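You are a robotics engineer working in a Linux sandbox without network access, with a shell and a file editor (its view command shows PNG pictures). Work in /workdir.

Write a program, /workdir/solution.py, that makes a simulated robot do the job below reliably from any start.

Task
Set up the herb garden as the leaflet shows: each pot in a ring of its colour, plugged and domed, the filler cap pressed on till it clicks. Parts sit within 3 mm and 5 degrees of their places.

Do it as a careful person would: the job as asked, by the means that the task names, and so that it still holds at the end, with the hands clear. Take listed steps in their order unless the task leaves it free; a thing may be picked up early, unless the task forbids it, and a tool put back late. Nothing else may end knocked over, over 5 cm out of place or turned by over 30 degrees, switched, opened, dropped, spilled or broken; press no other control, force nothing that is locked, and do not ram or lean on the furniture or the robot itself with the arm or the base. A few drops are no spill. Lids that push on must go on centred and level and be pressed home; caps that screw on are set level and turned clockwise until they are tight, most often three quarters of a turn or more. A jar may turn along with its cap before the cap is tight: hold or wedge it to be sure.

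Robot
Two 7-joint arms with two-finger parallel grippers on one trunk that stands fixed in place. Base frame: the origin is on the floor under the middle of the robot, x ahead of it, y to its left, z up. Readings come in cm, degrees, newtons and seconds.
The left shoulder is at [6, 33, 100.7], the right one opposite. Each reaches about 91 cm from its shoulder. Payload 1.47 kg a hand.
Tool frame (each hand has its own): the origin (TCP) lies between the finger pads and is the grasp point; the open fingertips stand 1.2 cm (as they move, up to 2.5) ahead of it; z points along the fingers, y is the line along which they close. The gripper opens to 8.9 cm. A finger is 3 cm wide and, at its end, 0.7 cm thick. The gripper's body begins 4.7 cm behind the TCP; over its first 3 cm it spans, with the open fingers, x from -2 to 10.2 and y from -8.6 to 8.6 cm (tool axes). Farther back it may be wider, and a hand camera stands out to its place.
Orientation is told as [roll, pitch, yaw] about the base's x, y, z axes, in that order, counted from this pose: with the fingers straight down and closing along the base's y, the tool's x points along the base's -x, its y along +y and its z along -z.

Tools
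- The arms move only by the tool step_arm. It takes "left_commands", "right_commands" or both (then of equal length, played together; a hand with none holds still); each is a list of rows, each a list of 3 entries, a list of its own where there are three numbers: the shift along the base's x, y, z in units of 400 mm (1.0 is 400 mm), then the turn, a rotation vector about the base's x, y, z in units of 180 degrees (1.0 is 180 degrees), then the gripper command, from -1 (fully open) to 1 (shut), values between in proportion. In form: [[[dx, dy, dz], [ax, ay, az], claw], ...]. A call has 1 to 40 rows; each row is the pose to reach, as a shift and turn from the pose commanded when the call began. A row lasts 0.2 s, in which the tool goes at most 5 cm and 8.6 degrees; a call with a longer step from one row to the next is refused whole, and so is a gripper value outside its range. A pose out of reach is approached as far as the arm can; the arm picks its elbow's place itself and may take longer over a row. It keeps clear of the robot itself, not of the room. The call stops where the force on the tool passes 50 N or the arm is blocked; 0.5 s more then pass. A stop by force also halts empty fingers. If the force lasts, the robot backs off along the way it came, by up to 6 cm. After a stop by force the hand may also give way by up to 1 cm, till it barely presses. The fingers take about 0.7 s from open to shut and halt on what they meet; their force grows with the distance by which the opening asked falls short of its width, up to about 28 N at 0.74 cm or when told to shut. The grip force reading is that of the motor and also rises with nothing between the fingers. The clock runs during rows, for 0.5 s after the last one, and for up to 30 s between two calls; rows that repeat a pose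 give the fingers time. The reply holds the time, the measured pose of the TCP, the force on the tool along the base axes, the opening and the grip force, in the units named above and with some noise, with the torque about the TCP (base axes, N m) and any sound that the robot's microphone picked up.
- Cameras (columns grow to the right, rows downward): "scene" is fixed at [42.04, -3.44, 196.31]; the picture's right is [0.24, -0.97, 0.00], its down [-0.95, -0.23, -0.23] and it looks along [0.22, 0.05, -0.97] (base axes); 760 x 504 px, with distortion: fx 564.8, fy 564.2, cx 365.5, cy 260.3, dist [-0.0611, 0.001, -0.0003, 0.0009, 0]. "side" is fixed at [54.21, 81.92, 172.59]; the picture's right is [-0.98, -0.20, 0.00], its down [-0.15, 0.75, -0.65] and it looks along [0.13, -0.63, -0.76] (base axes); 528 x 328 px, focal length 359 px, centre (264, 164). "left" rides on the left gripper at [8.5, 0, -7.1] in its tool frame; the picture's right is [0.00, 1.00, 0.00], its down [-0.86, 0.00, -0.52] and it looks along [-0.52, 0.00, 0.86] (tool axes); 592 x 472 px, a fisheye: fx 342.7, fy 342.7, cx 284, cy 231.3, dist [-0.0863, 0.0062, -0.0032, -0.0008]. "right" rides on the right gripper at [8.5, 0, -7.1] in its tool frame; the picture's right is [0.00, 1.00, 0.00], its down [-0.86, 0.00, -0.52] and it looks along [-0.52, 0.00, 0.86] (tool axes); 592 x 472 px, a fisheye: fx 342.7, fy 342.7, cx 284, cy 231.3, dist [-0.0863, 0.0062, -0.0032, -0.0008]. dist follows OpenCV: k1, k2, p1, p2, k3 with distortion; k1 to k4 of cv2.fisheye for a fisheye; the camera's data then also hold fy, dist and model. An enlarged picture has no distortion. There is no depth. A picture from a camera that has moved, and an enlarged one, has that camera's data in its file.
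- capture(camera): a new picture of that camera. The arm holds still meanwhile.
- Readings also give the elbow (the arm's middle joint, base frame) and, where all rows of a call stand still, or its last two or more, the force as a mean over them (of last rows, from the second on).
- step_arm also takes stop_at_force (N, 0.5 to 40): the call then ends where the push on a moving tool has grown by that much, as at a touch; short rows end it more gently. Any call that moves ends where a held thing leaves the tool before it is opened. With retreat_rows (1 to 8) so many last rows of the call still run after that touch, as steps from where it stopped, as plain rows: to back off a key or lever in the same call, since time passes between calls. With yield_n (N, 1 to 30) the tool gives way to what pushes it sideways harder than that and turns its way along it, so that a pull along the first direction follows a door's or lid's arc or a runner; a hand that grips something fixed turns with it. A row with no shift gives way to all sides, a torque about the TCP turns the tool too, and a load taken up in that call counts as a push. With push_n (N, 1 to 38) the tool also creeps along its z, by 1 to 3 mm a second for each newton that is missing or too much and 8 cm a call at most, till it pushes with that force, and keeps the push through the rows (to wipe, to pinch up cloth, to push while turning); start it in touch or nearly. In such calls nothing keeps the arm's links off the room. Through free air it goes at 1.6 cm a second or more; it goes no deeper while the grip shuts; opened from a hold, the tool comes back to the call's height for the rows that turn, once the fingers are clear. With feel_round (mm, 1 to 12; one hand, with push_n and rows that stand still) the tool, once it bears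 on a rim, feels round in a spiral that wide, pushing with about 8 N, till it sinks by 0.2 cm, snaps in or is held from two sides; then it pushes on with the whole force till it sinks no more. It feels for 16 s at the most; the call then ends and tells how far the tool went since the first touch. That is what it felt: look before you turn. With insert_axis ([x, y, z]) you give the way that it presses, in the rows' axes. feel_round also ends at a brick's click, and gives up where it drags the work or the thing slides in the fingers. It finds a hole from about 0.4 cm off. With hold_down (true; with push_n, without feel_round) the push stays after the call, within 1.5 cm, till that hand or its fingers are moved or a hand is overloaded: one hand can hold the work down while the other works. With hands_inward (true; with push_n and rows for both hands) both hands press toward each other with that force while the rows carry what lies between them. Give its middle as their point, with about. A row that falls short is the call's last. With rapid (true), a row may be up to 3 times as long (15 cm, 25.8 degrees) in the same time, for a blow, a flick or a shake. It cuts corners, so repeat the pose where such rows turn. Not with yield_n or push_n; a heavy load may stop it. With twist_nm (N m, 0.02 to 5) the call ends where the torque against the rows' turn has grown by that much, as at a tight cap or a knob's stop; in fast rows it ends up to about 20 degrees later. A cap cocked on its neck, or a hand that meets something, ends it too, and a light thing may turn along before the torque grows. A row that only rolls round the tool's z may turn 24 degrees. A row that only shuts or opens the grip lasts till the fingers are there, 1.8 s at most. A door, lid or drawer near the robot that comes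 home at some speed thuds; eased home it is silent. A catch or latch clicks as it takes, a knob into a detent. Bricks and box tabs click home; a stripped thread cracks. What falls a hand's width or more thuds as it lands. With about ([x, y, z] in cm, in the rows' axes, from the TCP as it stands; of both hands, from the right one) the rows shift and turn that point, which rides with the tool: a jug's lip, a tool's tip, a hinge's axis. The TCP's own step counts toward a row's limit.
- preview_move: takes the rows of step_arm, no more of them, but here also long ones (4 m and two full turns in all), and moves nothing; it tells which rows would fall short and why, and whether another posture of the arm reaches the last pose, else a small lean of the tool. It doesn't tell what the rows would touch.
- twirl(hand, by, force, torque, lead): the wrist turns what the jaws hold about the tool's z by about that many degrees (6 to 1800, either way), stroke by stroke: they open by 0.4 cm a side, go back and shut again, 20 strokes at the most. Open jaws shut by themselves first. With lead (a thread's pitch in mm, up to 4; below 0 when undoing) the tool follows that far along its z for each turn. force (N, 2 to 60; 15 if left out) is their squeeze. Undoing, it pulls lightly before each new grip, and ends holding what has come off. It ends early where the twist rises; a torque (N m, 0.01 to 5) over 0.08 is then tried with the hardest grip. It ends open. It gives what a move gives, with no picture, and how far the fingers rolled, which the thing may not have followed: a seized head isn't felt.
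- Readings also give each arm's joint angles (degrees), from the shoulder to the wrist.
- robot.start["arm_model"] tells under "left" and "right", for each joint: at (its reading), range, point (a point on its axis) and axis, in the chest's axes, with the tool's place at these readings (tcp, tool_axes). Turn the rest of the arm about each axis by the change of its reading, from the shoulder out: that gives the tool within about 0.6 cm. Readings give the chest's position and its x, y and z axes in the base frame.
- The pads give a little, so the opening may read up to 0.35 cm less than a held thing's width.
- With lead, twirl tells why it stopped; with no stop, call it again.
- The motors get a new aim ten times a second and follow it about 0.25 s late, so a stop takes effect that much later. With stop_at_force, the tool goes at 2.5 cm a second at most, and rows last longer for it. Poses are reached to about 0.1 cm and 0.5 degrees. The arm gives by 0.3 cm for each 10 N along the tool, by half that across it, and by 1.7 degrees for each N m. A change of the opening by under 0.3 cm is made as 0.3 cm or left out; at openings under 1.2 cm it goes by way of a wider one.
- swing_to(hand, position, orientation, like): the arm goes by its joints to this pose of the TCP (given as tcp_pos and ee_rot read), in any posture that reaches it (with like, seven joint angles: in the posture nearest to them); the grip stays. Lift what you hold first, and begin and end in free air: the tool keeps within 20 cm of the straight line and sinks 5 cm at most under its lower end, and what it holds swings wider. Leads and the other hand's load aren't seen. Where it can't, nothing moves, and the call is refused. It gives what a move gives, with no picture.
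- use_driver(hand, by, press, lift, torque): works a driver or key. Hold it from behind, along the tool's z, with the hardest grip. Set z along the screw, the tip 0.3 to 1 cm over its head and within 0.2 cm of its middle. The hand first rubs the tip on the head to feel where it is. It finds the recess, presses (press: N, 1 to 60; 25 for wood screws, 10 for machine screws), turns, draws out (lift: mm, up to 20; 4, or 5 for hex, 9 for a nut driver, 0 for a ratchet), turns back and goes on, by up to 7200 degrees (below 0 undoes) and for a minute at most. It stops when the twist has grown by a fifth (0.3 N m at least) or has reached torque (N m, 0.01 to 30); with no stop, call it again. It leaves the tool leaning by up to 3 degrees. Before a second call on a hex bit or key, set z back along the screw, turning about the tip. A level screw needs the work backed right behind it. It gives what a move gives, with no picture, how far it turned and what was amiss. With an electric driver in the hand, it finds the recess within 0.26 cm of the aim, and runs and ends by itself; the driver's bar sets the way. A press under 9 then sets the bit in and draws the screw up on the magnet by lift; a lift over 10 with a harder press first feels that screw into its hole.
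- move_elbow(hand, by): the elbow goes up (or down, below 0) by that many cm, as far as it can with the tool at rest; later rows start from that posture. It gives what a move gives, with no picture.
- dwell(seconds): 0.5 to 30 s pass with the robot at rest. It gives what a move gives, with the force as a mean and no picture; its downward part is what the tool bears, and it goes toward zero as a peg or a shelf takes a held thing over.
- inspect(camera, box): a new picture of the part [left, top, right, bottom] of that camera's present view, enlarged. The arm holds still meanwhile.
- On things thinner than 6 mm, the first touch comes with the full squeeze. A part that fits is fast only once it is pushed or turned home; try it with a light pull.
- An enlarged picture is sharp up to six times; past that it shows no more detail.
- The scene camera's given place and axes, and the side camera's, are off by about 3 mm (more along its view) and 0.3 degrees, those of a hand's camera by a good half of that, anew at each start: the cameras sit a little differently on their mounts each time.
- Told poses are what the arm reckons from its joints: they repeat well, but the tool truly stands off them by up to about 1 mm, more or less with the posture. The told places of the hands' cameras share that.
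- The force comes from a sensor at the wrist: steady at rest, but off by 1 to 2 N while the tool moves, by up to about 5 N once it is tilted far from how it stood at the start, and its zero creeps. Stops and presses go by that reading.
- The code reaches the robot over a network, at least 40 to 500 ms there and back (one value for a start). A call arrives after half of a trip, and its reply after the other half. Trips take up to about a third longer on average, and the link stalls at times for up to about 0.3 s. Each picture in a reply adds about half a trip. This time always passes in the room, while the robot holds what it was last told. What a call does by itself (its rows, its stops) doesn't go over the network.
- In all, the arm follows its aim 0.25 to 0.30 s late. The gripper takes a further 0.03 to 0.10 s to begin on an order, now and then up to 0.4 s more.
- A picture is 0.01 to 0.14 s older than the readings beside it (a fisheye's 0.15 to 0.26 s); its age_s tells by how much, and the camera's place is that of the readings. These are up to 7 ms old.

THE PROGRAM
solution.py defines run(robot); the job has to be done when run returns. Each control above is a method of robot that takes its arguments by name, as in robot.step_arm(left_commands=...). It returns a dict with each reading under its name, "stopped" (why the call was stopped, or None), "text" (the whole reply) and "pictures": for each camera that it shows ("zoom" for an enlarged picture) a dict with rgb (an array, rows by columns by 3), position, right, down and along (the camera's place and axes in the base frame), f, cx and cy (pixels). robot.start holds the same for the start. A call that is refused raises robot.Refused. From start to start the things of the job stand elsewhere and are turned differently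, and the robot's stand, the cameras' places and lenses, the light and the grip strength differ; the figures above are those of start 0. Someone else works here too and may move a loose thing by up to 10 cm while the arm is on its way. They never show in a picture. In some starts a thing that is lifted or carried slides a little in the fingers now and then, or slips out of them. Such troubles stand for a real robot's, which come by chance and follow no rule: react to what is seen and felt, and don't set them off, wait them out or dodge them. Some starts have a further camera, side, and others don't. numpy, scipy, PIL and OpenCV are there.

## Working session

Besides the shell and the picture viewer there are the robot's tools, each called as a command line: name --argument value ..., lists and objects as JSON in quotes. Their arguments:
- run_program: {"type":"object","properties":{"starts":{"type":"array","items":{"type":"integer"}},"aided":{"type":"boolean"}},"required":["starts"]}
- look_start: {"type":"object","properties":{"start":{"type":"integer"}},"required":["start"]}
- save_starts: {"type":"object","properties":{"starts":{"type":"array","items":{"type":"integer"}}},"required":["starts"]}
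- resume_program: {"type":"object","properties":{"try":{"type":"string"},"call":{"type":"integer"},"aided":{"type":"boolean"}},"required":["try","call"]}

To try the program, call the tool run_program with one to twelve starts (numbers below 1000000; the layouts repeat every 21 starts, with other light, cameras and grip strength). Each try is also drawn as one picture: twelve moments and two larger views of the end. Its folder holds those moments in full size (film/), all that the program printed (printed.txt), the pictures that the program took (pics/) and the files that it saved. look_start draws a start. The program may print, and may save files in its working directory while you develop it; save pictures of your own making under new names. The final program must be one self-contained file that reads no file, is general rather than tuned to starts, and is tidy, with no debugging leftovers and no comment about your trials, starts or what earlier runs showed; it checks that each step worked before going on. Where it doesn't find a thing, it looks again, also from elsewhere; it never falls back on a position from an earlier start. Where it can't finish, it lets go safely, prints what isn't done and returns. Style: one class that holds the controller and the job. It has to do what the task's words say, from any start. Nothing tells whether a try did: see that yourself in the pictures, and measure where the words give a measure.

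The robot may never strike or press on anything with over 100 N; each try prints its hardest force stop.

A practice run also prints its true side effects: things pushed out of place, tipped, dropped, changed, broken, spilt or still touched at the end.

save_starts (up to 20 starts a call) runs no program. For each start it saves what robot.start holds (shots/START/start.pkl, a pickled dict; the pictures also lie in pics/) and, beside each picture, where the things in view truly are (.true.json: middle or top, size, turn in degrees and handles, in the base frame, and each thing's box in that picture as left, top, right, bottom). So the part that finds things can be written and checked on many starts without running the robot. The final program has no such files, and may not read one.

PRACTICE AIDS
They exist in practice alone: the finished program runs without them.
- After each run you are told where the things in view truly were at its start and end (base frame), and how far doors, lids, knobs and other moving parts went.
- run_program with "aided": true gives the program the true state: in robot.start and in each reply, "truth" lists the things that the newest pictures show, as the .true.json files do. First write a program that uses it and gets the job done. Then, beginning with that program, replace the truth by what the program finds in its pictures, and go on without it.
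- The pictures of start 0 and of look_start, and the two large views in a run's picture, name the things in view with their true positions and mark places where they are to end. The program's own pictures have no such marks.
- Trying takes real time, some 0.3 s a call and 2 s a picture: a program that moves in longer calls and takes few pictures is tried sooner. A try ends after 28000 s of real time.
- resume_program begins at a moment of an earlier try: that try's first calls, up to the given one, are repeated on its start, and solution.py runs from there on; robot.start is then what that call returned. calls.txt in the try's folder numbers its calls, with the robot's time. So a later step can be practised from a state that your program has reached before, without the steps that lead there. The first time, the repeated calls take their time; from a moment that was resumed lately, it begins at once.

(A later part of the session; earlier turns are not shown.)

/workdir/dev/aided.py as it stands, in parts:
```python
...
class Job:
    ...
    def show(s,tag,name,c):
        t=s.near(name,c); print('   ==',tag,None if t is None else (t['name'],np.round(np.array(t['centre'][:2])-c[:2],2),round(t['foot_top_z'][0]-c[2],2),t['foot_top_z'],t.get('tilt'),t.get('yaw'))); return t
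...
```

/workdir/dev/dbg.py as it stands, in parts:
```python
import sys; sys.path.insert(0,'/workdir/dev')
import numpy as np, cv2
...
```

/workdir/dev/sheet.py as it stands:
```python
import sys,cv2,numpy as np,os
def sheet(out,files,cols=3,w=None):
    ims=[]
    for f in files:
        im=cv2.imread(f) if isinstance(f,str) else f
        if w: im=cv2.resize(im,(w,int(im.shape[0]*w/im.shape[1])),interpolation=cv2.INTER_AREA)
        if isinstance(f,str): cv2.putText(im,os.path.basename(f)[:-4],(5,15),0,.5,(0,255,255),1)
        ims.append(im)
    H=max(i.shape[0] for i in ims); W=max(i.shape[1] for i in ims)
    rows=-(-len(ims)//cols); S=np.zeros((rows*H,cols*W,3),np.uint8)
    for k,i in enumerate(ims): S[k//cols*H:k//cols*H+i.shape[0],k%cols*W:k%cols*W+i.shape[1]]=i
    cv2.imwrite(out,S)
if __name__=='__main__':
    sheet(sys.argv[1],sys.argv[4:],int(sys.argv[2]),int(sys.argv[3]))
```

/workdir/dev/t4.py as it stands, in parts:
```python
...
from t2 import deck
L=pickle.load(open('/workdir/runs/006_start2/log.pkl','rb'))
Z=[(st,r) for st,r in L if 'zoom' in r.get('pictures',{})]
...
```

run_program --starts '[10,2]' --aided true

```text
start 10: the program ran to its end; ended at 342 s after 254 calls; force stops 0; side effects: none; picture: runs/008_start10/film.png
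truly, at the start (base frame, cm): herb garden tank middle [86.2, 13.0, 78.7], turned -90.0 degrees; pot deck middle [88.2, 43.0, 79.3], turned -90.0 degrees; green net pot middle [68.0, 52.0, 78.5], turned -90.0 degrees; peat plug middle [72.1, 23.5, 78.9], turned -90.0 degrees; grow dome middle [67.4, -7.4, 78.7], turned 112.0 degrees; yellow net pot middle [68.0, 34.0, 78.5], turned -90.0 degrees; peat plug middle [67.3, 19.5, 78.9], turned -90.0 degrees; grow dome middle [74.8, -11.4, 78.7], turned -90.0 degrees; purple net pot middle [75.2, 43.0, 78.5], turned -90.0 degrees; peat plug middle [72.1, 15.5, 78.9], turned -90.0 degrees; grow dome middle [67.4, -16.9, 78.7], turned -90.0 degrees; purple net pot middle [75.2, 52.0, 78.5], turned -90.0 degrees; peat plug middle [67.3, 11.5, 78.9], turned -90.0 degrees; grow dome middle [74.9, -22.2, 78.7], turned -90.0 degrees; green net pot middle [75.2, 34.0, 78.5], turned -90.0 degrees; peat plug middle [72.1, 7.5, 78.9], turned -90.0 degrees
truly, at the end (base frame, cm): herb garden tank middle [86.2, 13.0, 78.7], turned -90.0 degrees; pot deck middle [86.2, 13.1, 82.6], turned -90.0 degrees; green net pot middle [90.1, 22.7, 81.3], turned -114.0 degrees; peat plug middle [90.0, 22.5, 82.1], turned -86.0 degrees; grow dome middle [90.1, 22.6, 84.5], turned 133.0 degrees; yellow net pot middle [90.1, 15.2, 81.0], turned -85.0 degrees; peat plug middle [90.1, 15.1, 81.8], turned -86.0 degrees; grow dome middle [90.1, 15.0, 84.2], turned -58.0 degrees; purple net pot middle [82.4, 22.7, 81.3], turned -107.0 degrees; peat plug middle [90.1, 7.5, 81.5], turned -93.0 degrees; grow dome middle [90.1, 7.4, 83.9], turned -56.0 degrees; purple net pot middle [90.1, 7.6, 80.7], turned -132.0 degrees; peat plug middle [82.3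, 22.5, 82.1], turned -81.0 degrees; grow dome middle [82.3, 22.5, 84.5], turned -58.0 degrees; green net pot middle [82.4, 15.1, 81.0], turned -104.0 degrees; peat plug middle [82.2, 15.0, 81.8], turned -85.0 degrees
4] [82.3 22.6 82.5] ('left', 55, 0.4) 0.58 [[-38.7, 9.0], [-7.76, 2.04]]
to^ l [89.08  7.72 96.  ] err [-0.1   0.04 -0.35] [-0.2  0.3  0.1] w 5.8 0.2 F [-0.6, 0.3, -1.4] [ 21  62  -8  47 -10  23  21] t 314.7  
to> l [ 73.95 -21.44  96.  ] err [-0.04  0.06 -0.07] [-0.2  0.   0.4] w 6.48 0.0 F [-1.1, 0.5, 0.4] [ 35  60   6  54 -14  11   9] t 317.7  
tov l [ 73.95 -21.44  86.1 ] err [-0.05  0.1  -0.14] [-0.2  0.   0.4] w 6.48 0.1 F [-1.0, 0.3, 0.3] [ 36  70   3  52 -14   3  11] t 319.1  
   == hover ('grow dome', array([0., 0.]), np.float64(0.0), [76.4, 80.9], 0, -90.0)
pre l [ 73.95 -21.44  83.1 ] err [-0.01 -0.02  0.11] [-0.2  0.   0.4] w 6.48 0.2 F [-1.1, 0.3, 0.3] [ 36  75   3  49 -14   2  11] t 320.9  
down l [ 73.95 -21.44  80.1 ] err [-0.02 -0.    0.02] [-0.2  0.   0.4] w 6.48 0.0 F [-1.1, 0.3, 0.5] [ 37  80   2  44 -13   1  11] t 323.5  
grip l [ 73.95 -21.44  80.1 ] err [-0.05 -0.04 -0.1 ] [-0.2 -0.1  0.1] w 4.96 8.6 F [-0.7, 0.6, 0.3] [ 36  80   3  44 -13   1  10] t 324.5  
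lift l [ 73.95 -21.44  83.1 ] err [-0.06 -0.06 -0.1 ] [-0.2 -0.   0.1] w 4.96 8.9 F [-1.2, 0.7, 0.1] [ 36  75   3  48 -14   2  10] t 325.6  
   == lifted ([74.9, -22.2, 81.7], [79.4, 84.0], 0)
carry^ l [ 73.95 -21.44  92.3 ] err [ 0.    0.02 -0.05] [-0.3 -0.   0.2] w 4.96 9.2 F [-0.9, 0.7, 0.5] [ 35  64   5  54 -14   7   9] t 326.9  
carry> l [81.09 22.76 92.3 ] err [-0.03 -0.17 -0.07] [-0.3 -0.4  0.1] w 4.96 9.2 F [-0.8, 0.2, 0.1] [  9  39  -4  99 -13 -13  14] t 330.4  
carryv l [81.09 22.76 89.6 ] err [-0.02 -0.05 -0.01] [-0.3 -0.4  0.1] w 4.96 8.6 F [-0.8, 0.2, 0.1] [  9  42  -5  98 -12 -16  13] t 332.2  
   == held ('grow dome', array([-0.01, -0.09]), np.float64(-0.09), [85.9, 90.5], 0, -58.0)
in l [81.09 22.76 85.8 ] err [ 0.05 -0.04  0.15] [-0.2 -0.6  0. ] w 4.96 9.2 F [-1.2, 0.5, 2.9] [ 11  47  -6  97 -11 -20  13] t 334.9  
   == stop dz -0.25
open l [81.09 22.76 85.8 ] err [-0.07 -0.07 -0.09] [-0.4 -0.  -0. ] w 5.71 0.1 F [-0.6, 0.3, 0.3] [ 10  47  -6  97 -11 -20  13] t 335.9  
away l [81.09 22.76 91.8 ] err [-0.06 -0.   -0.04] [-0.4 -0.  -0. ] w 5.71 0.1 F [-0.8, 0.4, 0.2] [  8  39  -3  99 -12 -14  13] t 337.4  
   == placed ('grow dome', array([ 0. , -0.1]), np.float64(-0.4), [82.1, 86.9], 2, -58.0)
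up l [ 77.09  22.76 102.  ] err [-0.06 -0.05 -0.04] [-0.4 -0.1 -0. ] w 5.71 0.0 F [-0.9, 0.4, 0.3] [  6  22   1 107 -13  -5  12] t 338.9  
swing l [ 34.  62. 108.] err [ 0.03  0.02 -0.02] [-0.2 -0.1 -0.2] w 5.71 0.0 F [-0.5, 0.2, 0.2] [-45 -37  -1 143  -1  45   0] t 341.7

start 2: the program ran to its end; ended at 398 s after 253 calls; force stops 0; side effects: none; picture: runs/008_start2/film.png
truly, at the start (base frame, cm): herb garden tank middle [76.4, 18.2, 78.7], turned -91.0 degrees; pot deck middle [78.2, 48.0, 79.3], turned -90.0 degrees; green net pot middle [58.0, 57.0, 78.5], turned -90.0 degrees; peat plug middle [62.1, 28.5, 78.9], turned -90.0 degrees; grow dome middle [62.1, -2.5, 78.7], turned -101.0 degrees; yellow net pot middle [58.0, 39.0, 78.5], turned -90.0 degrees; peat plug middle [57.3, 24.5, 78.9], turned -90.0 degrees; grow dome middle [68.4, -9.1, 78.7], turned -101.0 degrees; purple net pot middle [65.2, 48.0, 78.5], turned -90.0 degrees; peat plug middle [62.1, 20.5, 78.9], turned -90.0 degrees; grow dome middle [60.2, -13.1, 78.7], turned -101.0 degrees; purple net pot middle [65.2, 57.0, 78.5], turned -90.0 degrees; peat plug middle [56.1, 13.6, 78.9], turned -110.0 degrees; grow dome middle [66.2, -18.5, 78.7], turned -18.0 degrees; green net pot middle [65.2, 39.0, 78.5], turned -90.0 degrees; peat plug middle [62.1, 12.5, 78.9], turned -90.0 degrees
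truly, at the end (base frame, cm): herb garden tank middle [76.4, 18.2, 78.7], turned -91.0 degrees; pot deck middle [76.5, 18.4, 82.7], turned -91.0 degrees; green net pot middle [80.5, 27.9, 81.3], turned -119.0 degrees; peat plug middle [80.5, 27.7, 82.1], turned -89.0 degrees; grow dome middle [80.5, 27.8, 84.5], turned -73.0 degrees; yellow net pot middle [80.4, 20.4, 81.0], turned -106.0 degrees; peat plug middle [80.4, 20.3, 81.8], turned -87.0 degrees; grow dome middle [80.4, 20.3, 84.2], turned -76.0 degrees; purple net pot middle [72.7, 28.0, 81.3], turned -109.0 degrees; peat plug middle [80.2, 12.8, 81.5], turned -91.0 degrees; grow dome middle [80.2, 12.7, 83.9], turned -75.0 degrees; purple net pot middle [80.2, 12.9, 80.7], turned -126.0 degrees; peat plug middle [72.7, 27.9, 82.1], turned -93.0 degrees; grow dome middle [72.7, 27.9, 84.5], turned 18.0 degrees; green net pot middle [72.6, 20.5, 81.0], turned -107.0 degrees; peat plug middle [72.6, 20.4, 81.8], turned -84.0 degrees
18.0)
pre l [ 66.01 -18.33  83.25] err [-0.07  0.02 -0.06] [0.1 0.2 0. ] w 6.53 0.0 F [-0.2, 0.4, -0.8] [ 30  57  16  67 -23  29  13] t 373.7  
down l [ 66.01 -18.33  80.25] err [-0.08  0.01  0.05] [0.1 0.1 0. ] w 6.53 0.2 F [-0.5, 0.1, -0.1] [ 31  60  15  66 -24  26  13] t 375.7  
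grip l [ 66.01 -18.33  80.25] err [-0.08  0.01  0.06] [0.1 0.1 0. ] w 4.93 12.5 F [-0.4, 0.1, 0.2] [ 31  60  15  66 -24  26  13] t 377.5  
lift l [ 66.01 -18.33  83.25] err [-0.07 -0.01  0.03] [0.1 0.2 0. ] w 4.93 12.3 F [-0.2, -0.4, -0.5] [ 30  57  16  67 -23  29  12] t 378.7  
   == lifted ([66.2, -18.4, 81.6], [79.4, 83.9], 0)
carry^ l [ 66.01 -18.33  92.45] err [-0.03 -0.05 -0.06] [0.2 0.1 0.1] w 4.93 11.9 F [-0.4, 0.4, -0.4] [ 30  50  18  63 -20  39  10] t 380.9  
carry> l [72.41 27.89 92.45] err [-0.02 -0.2  -0.03] [-0.  -0.1  0.1] w 4.93 12.3 F [-0.2, 0.3, -0.2] [ -4  23   9 106  -9  21   7] t 384.6  
carryv l [72.41 27.89 89.75] err [-0.08 -0.03  0.06] [-0.1 -0.1  0.1] w 4.93 12.3 F [-0.5, 0.4, -0.4] [ -4  26   9 108 -10  17   7] t 386.6  
   == held ('grow dome', array([-0.07,  0.13]), np.float64(-0.0), [85.9, 90.4], 0, 18.0)
in l [72.41 27.89 85.95] err [0.04 0.   0.28] [-0.  -0.1  0.1] w 4.93 12.1 F [-0.3, 0.3, 0.4] [ -3  29   7 108 -11  13   8] t 390.2 stopped in row 10 (left hand): the force on the tool changed by as much as was asked; the commanded pose now lies on the row's line, as far along as the tool got 
   TEXT clock: 390.2 | left_tcp_pos: [72.45, 27.89, 86.23] | left_ee_rot: [0.0, 30.1, 175.7] | left_wrist_force: [-0.3, 0.3, 0.4] | left_wrist_torque: [-0.01, -0.04, 0.0] | left_width: 4.93 | left_grip_force: 12.1 | left_joint angles: [-2.7, 29.3, 6.9, 108.1, -11.0, 12.9, 8.2] | left_elbow: [24.88, 33.28, 123.7] | right_tcp_pos: [34.01, -62.0, 108.0] | right_ee_rot: [-0.1, 30.0, 134.0] | right_wrist_force: [-0.4, -0.5, -0.2] | r
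   == stop dz -0.12
open l [72.45 27.89 86.23] err [-0.08  0.05 -0.02] [0. 0. 0.] w 5.77 0.1 F [-0.3, 0.2, 0.0] [ -3  29   7 108 -11  13   8] t 391.5  
away l [72.45 27.89 92.23] err [-0.1   0.01  0.03] [0. 0. 0.] w 5.77 0.1 F [0.0, 0.0, -0.3] [ -4  23   9 106  -9  21   6] t 393.1  
   == placed ('grow dome', array([0.03, 0.03]), np.float64(-0.4), [82.1, 86.9], 2, 18.0)
up l [ 68.45  27.89 102.  ] err [-0.07  0.04  0.01] [0. 0. 0.] w 5.77 0.1 F [-0.1, 0.5, 0.1] [ -6   9  12 109  -4  32   3] t 395.0  
swing l [ 34.  62. 108.] err [ 0.08 -0.05  0.04] [-0.1 -0.1 -0.2] w 5.77 0.0 F [-0.4, 0.2, 0.1] [-45 -38  -1 143  -1  45   0] t 397.7
```

```bash
cd /workdir && head -42 runs/008_start10/printed.txt | cut -c1-260; echo; grep -E "==|PLAN|MOVED|TEXT" runs/008_start2/printed.txt | cut -c1-170 | sed 's/np.float64//; s/array//' | head -60
```

```text
swing l [ 34.  62. 108.] err [-0.03  0.01 -0.02] [-0.3  0.  -0.1] w 8.87 0.0 F [0.0, -0.1, -0.1] [-45 -38  -1 143   0  45   0] t 3.4  
still l [ 34.  62. 108.] err [-0.02  0.01 -0.02] [-0.3  0.  -0. ] w 8.87 0.0 F [-0.1, 0.0, 0.2] [-45 -37  -1 143   0  45   0] t 4.5  
up r [ 40.48 -67.4  102.  ] err [ 0.    0.06 -0.05] [ 0.  -0.1  0.1] w 8.87 0.1 F [0.0, 0.2, -0.2] [-25   2 -20 107   1  72 134] t 5.6  
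swing r [ 34. -62. 108.] err [ 0.03 -0.02 -0.02] [-0.1  0.1 -0.1] w 8.87 0.0 F [0.3, 0.1, 0.8] [-45 -38  -1 143  -1  45   1] t 9.0  
still r [ 34. -62. 108.] err [ 0.04 -0.01 -0.02] [-0.1  0.1 -0.1] w 8.87 0.1 F [0.2, 0.1, 0.8] [-45 -38  -1 143  -1  45   1] t 10.1  
14 []
deck tilt 32
to> l [87.38 41.36 98.  ] err [-0.02  0.04  0.07] [ 0.2 -0.   0.2] w 4.52 0.0 F [-0.6, -0.2, -0.4] [-14  59  16  39  -6  52 -14] t 14.9  
tov l [87.38 41.36 90.7 ] err [0.04 0.01 0.05] [ 0.2 -0.1  0.3] w 4.52 0.1 F [-0.6, 0.1, 0.3] [-15  59  16  50  -6  40 -14] t 16.9  
   == deck ('pot deck', array([0.  , 1.75]), np.float64(-0.7), [77.6, 81.0], 0, -90.0)
pre l [87.38 41.36 84.7 ] err [ 0.05  0.01 -0.  ] [ 0.2 -0.1  0.3] w 4.52 0.1 F [-0.2, 0.2, 0.2] [-15  63  15  53  -6  34 -15] t 18.1  
down l [87.38 41.36 81.7 ] err [0.03 0.02 0.07] [ 0.2 -0.   0.3] w 4.52 0.0 F [-0.6, 0.0, 0.2] [-15  66  15  53  -7  31 -16] t 19.9  
grip l [87.38 41.36 81.7 ] err [0.04 0.03 0.1 ] [ 0.2 -0.1  0.2] w 2.04 28.0 F [-0.2, 0.3, 0.4] [-15  66  15  53  -7  31 -16] t 21.7  
lift l [87.38 41.36 87.7 ] err [ 0.01 -0.    0.07] [ 0.1 -0.   0.2] w 2.04 27.8 F [-0.6, 0.2, -1.8] [-15  61  15  52  -6  37 -15] t 23.7  
   == deck up ('pot deck', array([0.  , 1.75]), np.float64(5.3), [83.6, 87.0], 0, -89.0)
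carry l [85.38 11.36 87.7 ] err [ 0.02 -0.   -0.01] [ 0.1 -0.   0.2] w 2.04 27.5 F [-0.5, 0.1, -1.9] [ 13  61   6  50 -15  37  16] t 26.9  
   == deck over ('pot deck', array([0., 0.]), np.float64(2.0), [83.5, 86.9], 0, -89.0)
in l [85.38 11.36 83.7 ] err [ 0.03 -0.03  1.35] [ 0.6 -0.3 -0. ] w 2.04 28.2 F [-0.6, -0.1, 0.6] [ 13  63   5  52 -16  34  17] t 29.5 stopped in row 9 (left hand): the force on the tool changed by as much as was asked; the commanded pose now lies on the row's
   TEXT clock: 29.5 | left_tcp_pos: [85.41, 11.33, 85.05] | left_ee_rot: [-0.7, 32.2, 171.6] | left_wrist_force: [-0.6, -0.1, 0.6] | left_wrist_torque: [0.04, -0.14, 0.0] | left_width: 2.04 | left_grip_force: 28.2 | left_joint angles: [13.3, 63.2, 5.4, 51.5, -
   == stop dz 0.1491023225878081
open l [85.41 11.33 85.05] err [0.   0.01 0.  ] [-0.6  0.3 -0. ] w 3.96 0.0 F [-0.3, 0.4, 0.2] [ 13  63   6  51 -15  34  16] t 30.5  
away l [85.41 11.33 94.05] err [-0.02  0.06  0.01] [-0.6  0.3 -0. ] w 3.96 0.1 F [-0.6, 0.3, 0.2] [ 13  59   7  45 -14  45  14] t 32.3  
   == deck seated ('pot deck', array([0. , 0.1]), np.float64(-1.1), [80.4, 84.9], 2, -90.0)
   == tank ('herb garden tank', array([0., 0.]), np.float64(-2.7), [76.0, 81.5], 0, -90.0)
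PLAN pot [68.  52.  76.4] [90.1 22.6 79.4] ('left', 40, 0.3) 0.26 [[17.04, 3.02], [-7.05, 1.88]]
to^ l [85.41 11.33 96.  ] err [-0.04 -0.02 -0.3 ] [-0.6  0.5 -0. ] w 3.96 0.1 F [-0.4, 0.5, -0.5] [ 13  59   7  41 -13  49  13] t 33.4  
to> l [67.4  51.82 96.  ] err [ 0.08 -0.1  -0.05] [-0.4 -0.1  0.1] w 5.85 0.1 F [-0.6, 0.3, 0.2] [-21  14   4 119  -2   7   2] t 36.8  
tov l [67.4  51.82 88.29] err [ 0.01  0.02 -0.07] [-0.4 -0.1 -0. ] w 5.85 0.1 F [-0.3, -0.3, 0.1] [-19  23   2 121  -4  -4   3] t 38.8  
   == hover ('green net pot', array([0., 0.]), np.float64(0.0), [76.4, 80.7], 0, -90.0)
pre l [67.4  51.82 85.29] err [-0.03  0.04 -0.01] [-0.4 -0.1 -0. ] w 5.85 0.1 F [-0.4, 0.1, 0.1] [-19  27   1 121  -4  -8   3] t 40.0  
down l [67.4  51.82 82.29] err [ 0.01  0.02 -0.04] [-0.4 -0.1 -0. ] w 5.85 0.1 F [-0.5, 0.2, 0.5] [-18  31   0 121  -4 -12   3] t 41.8  
grip l [67.4  51.82 82.29] err [0.02 0.02 0.06] [-0.3 -0.2  0. ] w 4.11 9.6 F [-0.4, 0.0, 2.2] [-18  31   0 121  -4 -12   3] t 42.8  
lift l [67.4  51.82 85.29] err [-0.03  0.07 -0.08] [-0.5 -0.  -0. ] w 4.11 8.5 F [-0.3, -0.1, 0.0] [-18  27   1 121  -4  -8   3] t 43.8  
   == lifted ([68.0, 52.1, 81.4], [79.3, 83.6], 1)
carry^ l [67.4  51.82 92.29] err [-0.08  0.02 -0.07] [-0.5  0.1 -0. ] w 4.11 8.3 F [-0.3, 0.2, -0.1] [-21  18   3 121  -3   2   2] t 44.9  
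carry> l [89.48 22.68 92.29] err [0.   0.01 0.06] [-0.2  0.1  0.2] w 4.11 8.8 F [-0.9, 0.7, 0.5] [ 4 59  6 52 -8 29  4] t 47.3  
carryv l [89.48 22.68 89.29] err [ 0.    0.05 -0.05] [-0.3  0.1  0.1] w 4.11 8.4 F [-0.5, 0.1, 0.5] [ 4 61  6 54 -8 26  4] t 48.5  
   == held ('green net pot', array([ 0.04, -0.05]), np.float64(0.01), [83.3, 87.7], 1, -113.0)
in l [89.48 22.68 84.89] err [0.06 0.   0.32] [-0.3  0.2  0.1] w 4.11 8.5 F [-0.5, 0.3, 1.0] [ 4 64  5 54 -8 22  4] t 52.0 stopped in row 12 (left hand): the force on the tool changed by as much as was asked; the commanded pose now lies on the row's line, as f
   TEXT clock: 52.0 | left_tcp_pos: [89.54, 22.68, 85.21] | left_ee_rot: [0.4, 39.8, 173.3] | left_wrist_force: [-0.5, 0.3, 1.0] | left_wrist_torque: [-0.04, -0.07, 0.0] | left_width: 4.11 | left_grip_force: 8.5 | left_joint angles: [4.2, 64.5, 5.2, 53.8, -8.0
   == stop dz -0.08
open l [89.54 22.68 85.21] err [-0.04  0.08 -0.02] [0. 0. 0.] w 4.96 0.1 F [-0.7, 0.0, 0.2] [ 4 64  5 54 -8 22  4] t 53.0  

   == deck ('pot deck', ([0.  , 1.75]), (-0.7), [77.6, 81.0], 0, -90.0)
   == deck up ('pot deck', ([0.  , 1.85]), (5.3), [83.6, 87.0], 0, -90.0)
   == deck over ('pot deck', ([0. , 0.1]), (2.0), [83.5, 87.0], 0, -91.0)
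   TEXT clock: 33.5 | left_tcp_pos: [76.03, 16.5, 84.93] | left_ee_rot: [-0.2, 20.0, 170.7] | left_wrist_force: [-0.1, -0.2, -1.3] | left_wrist_torque: [0.08, -0.09, -0.0
   == stop dz 0.07610494823180147
   == deck seated ('pot deck', ([0. , 0.1]), (-1.1), [80.4, 84.9], 2, -91.0)
   == tank ('herb garden tank', ([0., 0.]), (-2.7), [76.0, 81.5], 0, -91.0)
PLAN pot [58.  57.  76.4] [80.5 27.7 79.4] ('left', 30, 0.3) 0.06 [[24.78, 2.22], [-4.05, 1.93]]
   == hover ('green net pot', ([0., 0.]), (0.0), [76.4, 80.7], 0, -90.0)
   == lifted ([58.0, 57.0, 81.5], [79.4, 83.7], 0)
   == held ('green net pot', ([0.04, 0.02]), (0.0), [83.4, 87.7], 0, -119.0)
   == stop dz -0.1
   == placed ('green net pot', ([0.03, 0.37]), (-0.4), [79.0, 83.6], 2, -119.0)
PLAN pot [58.  39.  76.4] [80.3 20.2 79.4] ('left', 30, 0.3) 0.06 [[6.58, 3.17], [-9.75, 0.78]]
   == hover ('yellow net pot', ([0., 0.]), (0.0), [76.4, 80.7], 0, -90.0)
   == lifted ([58.0, 39.1, 81.5], [79.4, 83.7], 0)
   == held ('yellow net pot', ([0.02, 0.06]), (-0.0), [83.4, 87.7], 0, -106.0)
   == stop dz -0.37
   == placed ('yellow net pot', ([0.07, 0.17]), (-0.7), [78.7, 83.3], 2, -106.0)
PLAN pot [65.2 57.  76.4] [80.2 12.7 79.4] ('left', 30, 0.3) 0.06 [[22.07, 2.6], [-15.28, 1.62]]
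   == hover ('purple net pot', ([0., 0.]), (0.0), [76.4, 80.7], 0, -90.0)
   == lifted ([65.2, 57.1, 81.5], [79.3, 83.7], 0)
   == held ('purple net pot', ([0.  , 0.08]), (0.02), [83.4, 87.7], 0, -126.0)
   == stop dz -0.44
   == placed ('purple net pot', ([-0.  ,  0.17]), (-1.0), [78.4, 83.0], 2, -126.0)
PLAN pot [65.2 48.  76.4] [72.7 27.9 79.4] ('left', 30, 0.3) 0.06 [[14.22, 2.36], [-4.4, 1.44]]
   == hover ('purple net pot', ([0., 0.]), (0.0), [76.4, 80.7], 0, -90.0)
   == lifted ([65.3, 48.0, 81.6], [79.4, 83.7], 0)
   == held ('purple net pot', ([0.04, 0.04]), (-0.03), [83.3, 87.7], 0, -108.0)
   TEXT clock: 133.5 | left_tcp_pos: [72.55, 27.95, 85.19] | left_ee_rot: [0.0, 29.9, 175.9] | left_wrist_force: [-0.1, 0.5, 0.6] | left_wrist_torque: [-0.02, -0.02, -0.0
   == stop dz -0.12
   == placed ('purple net pot', ([0.13, 0.13]), (-0.4), [79.0, 83.6], 2, -108.0)
PLAN pot [65.2 39.  76.4] [72.5 20.4 79.4] ('left', 30, 0.3) 0.06 [[5.79, 3.84], [-10.75, 1.31]]
   == hover ('green net pot', ([0., 0.]), (0.0), [76.4, 80.7], 0, -90.0)
   == lifted ([65.2, 39.0, 81.4], [79.3, 83.6], 0)
   == held ('green net pot', ([-0.07,  0.08]), (-0.12), [83.3, 87.6], 0, -107.0)
   == stop dz -0.43
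   == placed ('green net pot', ([0.06, 0.13]), (-0.7), [78.7, 83.3], 2, -107.0)
PLAN plug [62.1 28.5 76.4] [80.5 27.7 79.7] ('left', 30, 0.3) 0.06 [[-4.59, 1.78], [-4.05, 2.45]]
   == hover ('peat plug', ([0., 0.]), (0.0), [76.4, 81.5], 0, -90.0)
   == lifted ([62.1, 28.5, 81.9], [79.4, 84.5], 0)
   == held ('peat plug', ([ 0.04, -0.01]), (-0.0), [84.9, 90.0], 0, -89.0)
   TEXT clock: 182.3 | left_tcp_pos: [80.26, 27.73, 86.44] | left_ee_rot: [0.2, 30.3, 175.9] | left_wrist_force: [-0.1, 0.1, 1.1] | left_wrist_torque: [0.02, 0.02, 0.0] |
   == stop dz -0.06
   == placed ('peat plug', ([0.03, 0.07]), (-0.2), [79.5, 84.7], 2, -89.0)
PLAN plug [57.3 24.5 76.4] [80.3 20.2 79.7] ('left', 30, 0.3) 0.06 [[-9.41, 1.75], [-9.75, 1.54]]
   == hover ('peat plug', ([0., 0.]), (0.0), [76.4, 81.5], 0, -90.0)
   == lifted ([57.3, 24.6, 81.9], [79.4, 84.5], 0)
   == held ('peat plug', ([-0.03,  0.01]), (0.04), [84.9, 90.0], 0, -90.0)
   == stop dz -0.4
   == placed ('peat plug', ([-0.03,  0.07]), (-0.5), [79.2, 84.4], 2, -87.0)
PLAN plug [62.1 20.5 76.4] [80.2 12.7 79.7] ('left', 30, 0.3) 0.06 [[-12.56, 2.61], [-15.28, 2.26]]
   == hover ('peat plug', ([0., 0.]), (0.0), [76.4, 81.5], 0, -90.0)
   == lifted ([62.2, 20.5, 81.9], [79.4, 84.5], 0)
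   == held ('peat plug', ([-0.  , -0.03]), (-0.01), [84.8, 90.0], 0, -93.0)
   == stop dz -0.51
   == placed ('peat plug', ([-0.  ,  0.07]), (-0.9), [78.8, 84.1], 2, -90.0)
PLAN plug [56.1 13.6 76.4] [72.7 27.9 79.7] ('left', 30, 0.3) 0.06 [[-21.17, 2.53], [-4.4, 2.48]]
   == hover ('peat plug', ([0., 0.]), (0.0), [76.4, 81.5], 0, -110.0)
   == lifted ([56.1, 13.7, 81.9], [79.3, 84.4], 0)
```

View /workdir/runs/008_start10/film.png

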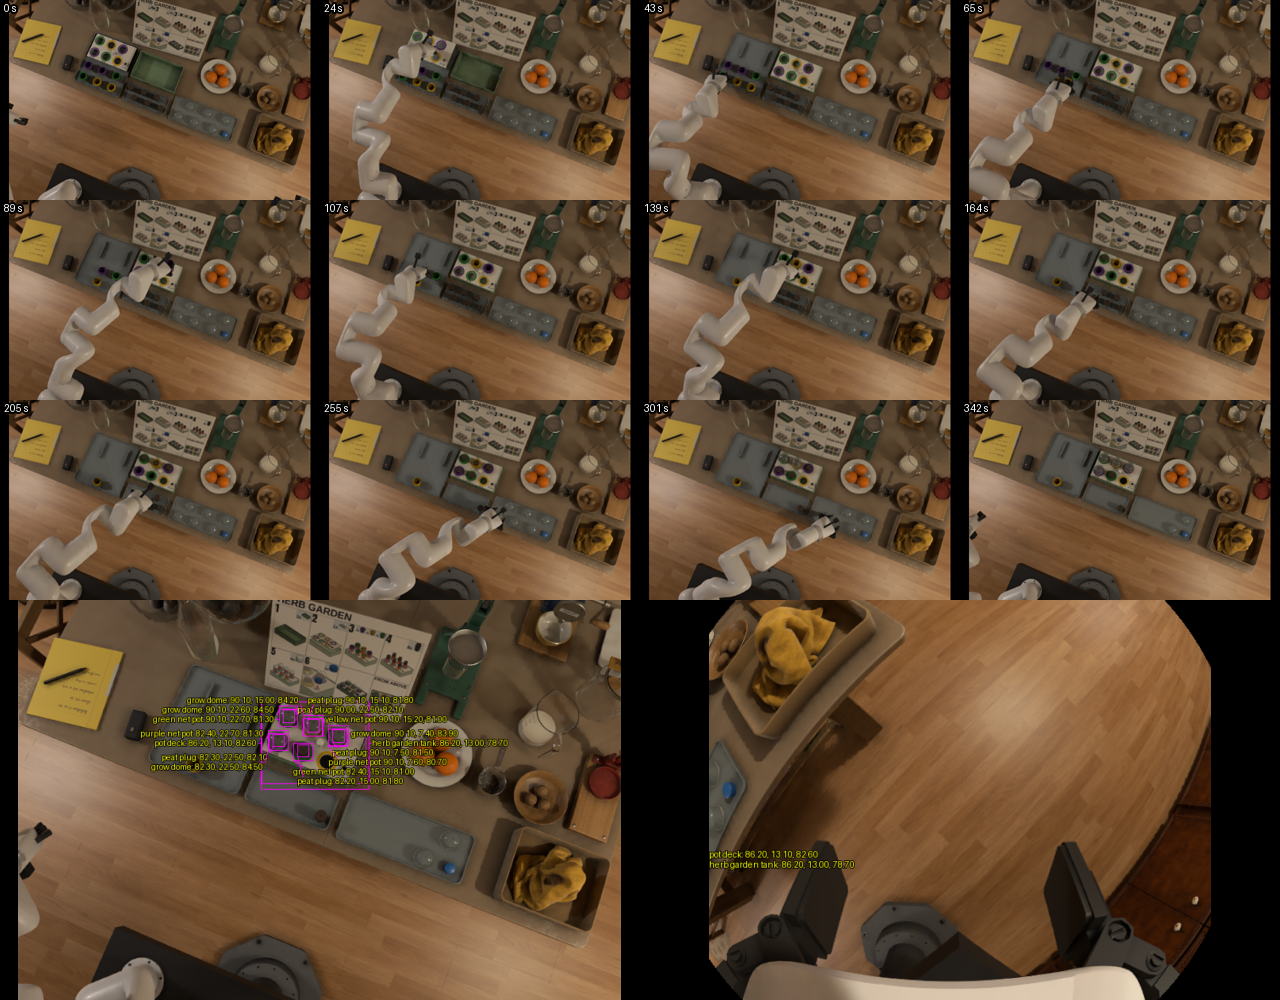

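```bash
cd /workdir && cat > dev/show.py <<'EOF'
import sys,pickle,cv2,numpy as np
sys.path.insert(0,'/workdir/dev')
from sheet import sheet
# show.py run cols width idx...
L=pickle.load(open(sys.argv[1]+'/log.pkl','rb'))['log']
if len(sys.argv)==2:
    print(' '.join(f"{i}:{e['tag']}" for i,e in enumerate(L))); sys.exit()
ims=[]
for a in sys.argv[4:]:
    for i in ([int(a)] if a.lstrip('-').isdigit() else [i for i,e in enumerate(L) if e['tag']==a]):
        im=np.clip(L[i]['pic']['rgb'][...,::-1]*1.25,0,255).astype(np.uint8).copy(); cv2.putText(im,f"{i} {L[i]['tag']}",(5,22),0,.8,(0,255,255),2); ims.append(im)
sheet('/workdir/v/a.png',ims,int(sys.argv[2]),int(sys.argv[3]))
EOF
python3 dev/show.py runs/008_start10; python3 dev/show.py runs/008_start10 2 700 deckup deckover seated
```

```text
0:fingers 1:fingers 2:scene 3:tile 4:tile 5:tile 6:tile 7:deck 8:deckup 9:deckover 10:deckover 11:seated 12:hover 13:held 14:placed 15:hover 16:held 17:placed 18:hover 19:held 20:placed 21:hover 22:held 23:placed 24:hover 25:held 26:placed 27:hover 28:held 29:placed 30:hover 31:held 32:placed 33:hover 34:held 35:placed 36:hover 37:held 38:placed 39:hover 40:held 41:placed 42:hover 43:held 44:placed 45:hover 46:held 47:placed 48:hover 49:held 50:placed 51:hover 52:held 53:placed 54:end
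```

View /workdir/v/a.png

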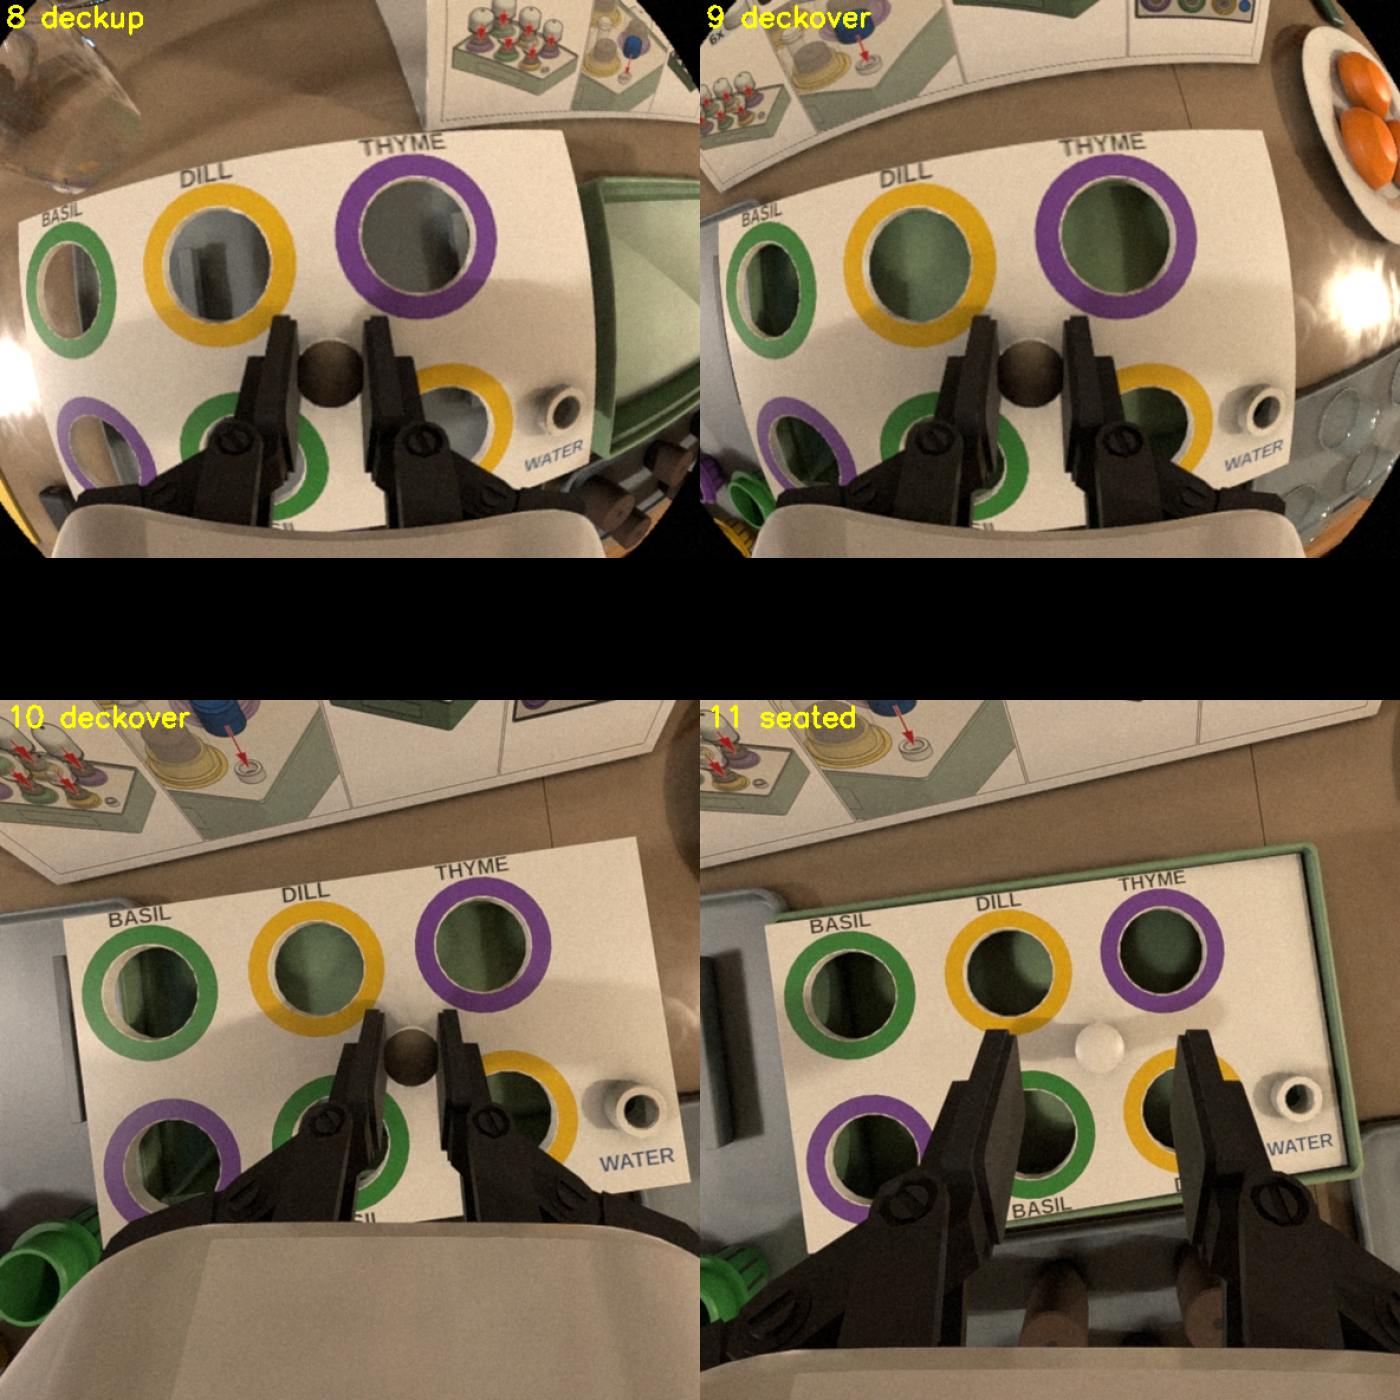

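```bash
cd /workdir && grep -cE "MOVED|left the|leaves" runs/008_start*/printed.txt; grep -hE "== (held|placed)" runs/008_start10/printed.txt | sed 's/np.float64//; s/array//' | cut -c1-110; python3 dev/show.py runs/008_start10 4 450 13 14 19 20 25 26 28 29 34 35 40 41 43 44 52 53
```

```text
runs/008_start10/printed.txt:0
runs/008_start2/printed.txt:0
   == held ('green net pot', ([ 0.04, -0.05]), (0.01), [83.3, 87.7], 1, -113.0)
   == placed ('green net pot', ([0.1, 0. ]), (-0.4), [79.0, 83.6], 2, -113.0)
   == held ('yellow net pot', ([0.02, 0.03]), (-0.0), [83.3, 87.7], 1, -86.0)
   == placed ('yellow net pot', ([-0.1,  0.1]), (-0.7), [78.7, 83.3], 2, -86.0)
   == held ('purple net pot', ([0.05, 0.03]), (-0.01), [83.3, 87.6], 0, -132.0)
   == placed ('purple net pot', ([-0.,  0.]), (-1.0), [78.4, 83.0], 2, -132.0)
   == held ('purple net pot', ([0.07, 0.03]), (0.08), [83.3, 87.6], 0, -106.0)
   == placed ('purple net pot', ([0. , 0.1]), (-0.4), [79.0, 83.6], 2, -107.0)
   == held ('green net pot', ([ 0.07, -0.12]), (-0.04), [83.3, 87.6], 0, -104.0)
   == placed ('green net pot', ([ 0. , -0.1]), (-0.7), [78.7, 83.3], 2, -104.0)
   == held ('peat plug', ([-0.01, -0.12]), (-0.01), [84.9, 90.0], 0, -89.0)
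   == placed ('peat plug', ([-0.,  0.]), (-0.2), [79.5, 84.7], 2, -86.0)
   == held ('peat plug', ([ 0.05, -0.04]), (0.01), [84.9, 90.0], 0, -89.0)
   == placed ('peat plug', ([-0.,  0.]), (-0.5), [79.2, 84.4], 2, -86.0)
   == held ('peat plug', ([ 0.01, -0.05]), (-0.25), [84.6, 89.8], 0, -92.0)
   == placed ('peat plug', ([-0. , -0.1]), (-0.9), [78.8, 84.1], 2, -92.0)
   == held ('peat plug', ([ 0.01, -0.15]), (-0.01), [84.8, 89.9], 0, -79.0)
   == placed ('peat plug', ([ 0. , -0.1]), (-0.2), [79.5, 84.7], 2, -81.0)
   == held ('peat plug', ([ 0.05, -0.02]), (-0.02), [84.9, 90.0], 0, -82.0)
   == placed ('peat plug', ([-0.1, -0.1]), (-0.5), [79.2, 84.4], 2, -85.0)
   == held ('grow dome', ([-0.05, -0.05]), (-0.05), [85.8, 90.4], 0, 134.0)
   == placed ('grow dome', ([-0.,  0.]), (-0.4), [82.1, 87.0], 2, 133.0)
   == held ('grow dome', ([-0.03,  0.03]), (-0.03), [85.8, 90.4], 0, -59.0)
   == placed ('grow dome', ([-0. , -0.1]), (-0.7), [81.8, 86.6], 2, -58.0)
   == held ('grow dome', ([-0.01, -0.  ]), (0.01), [85.9, 90.5], 0, -57.0)
   == placed ('grow dome', ([-0. , -0.2]), (-1.0), [81.5, 86.3], 2, -56.0)
   == held ('grow dome', ([-0.01, -0.09]), (-0.09), [85.9, 90.5], 0, -58.0)
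   == placed ('grow dome', ([ 0. , -0.1]), (-0.4), [82.1, 86.9], 2, -58.0)
```

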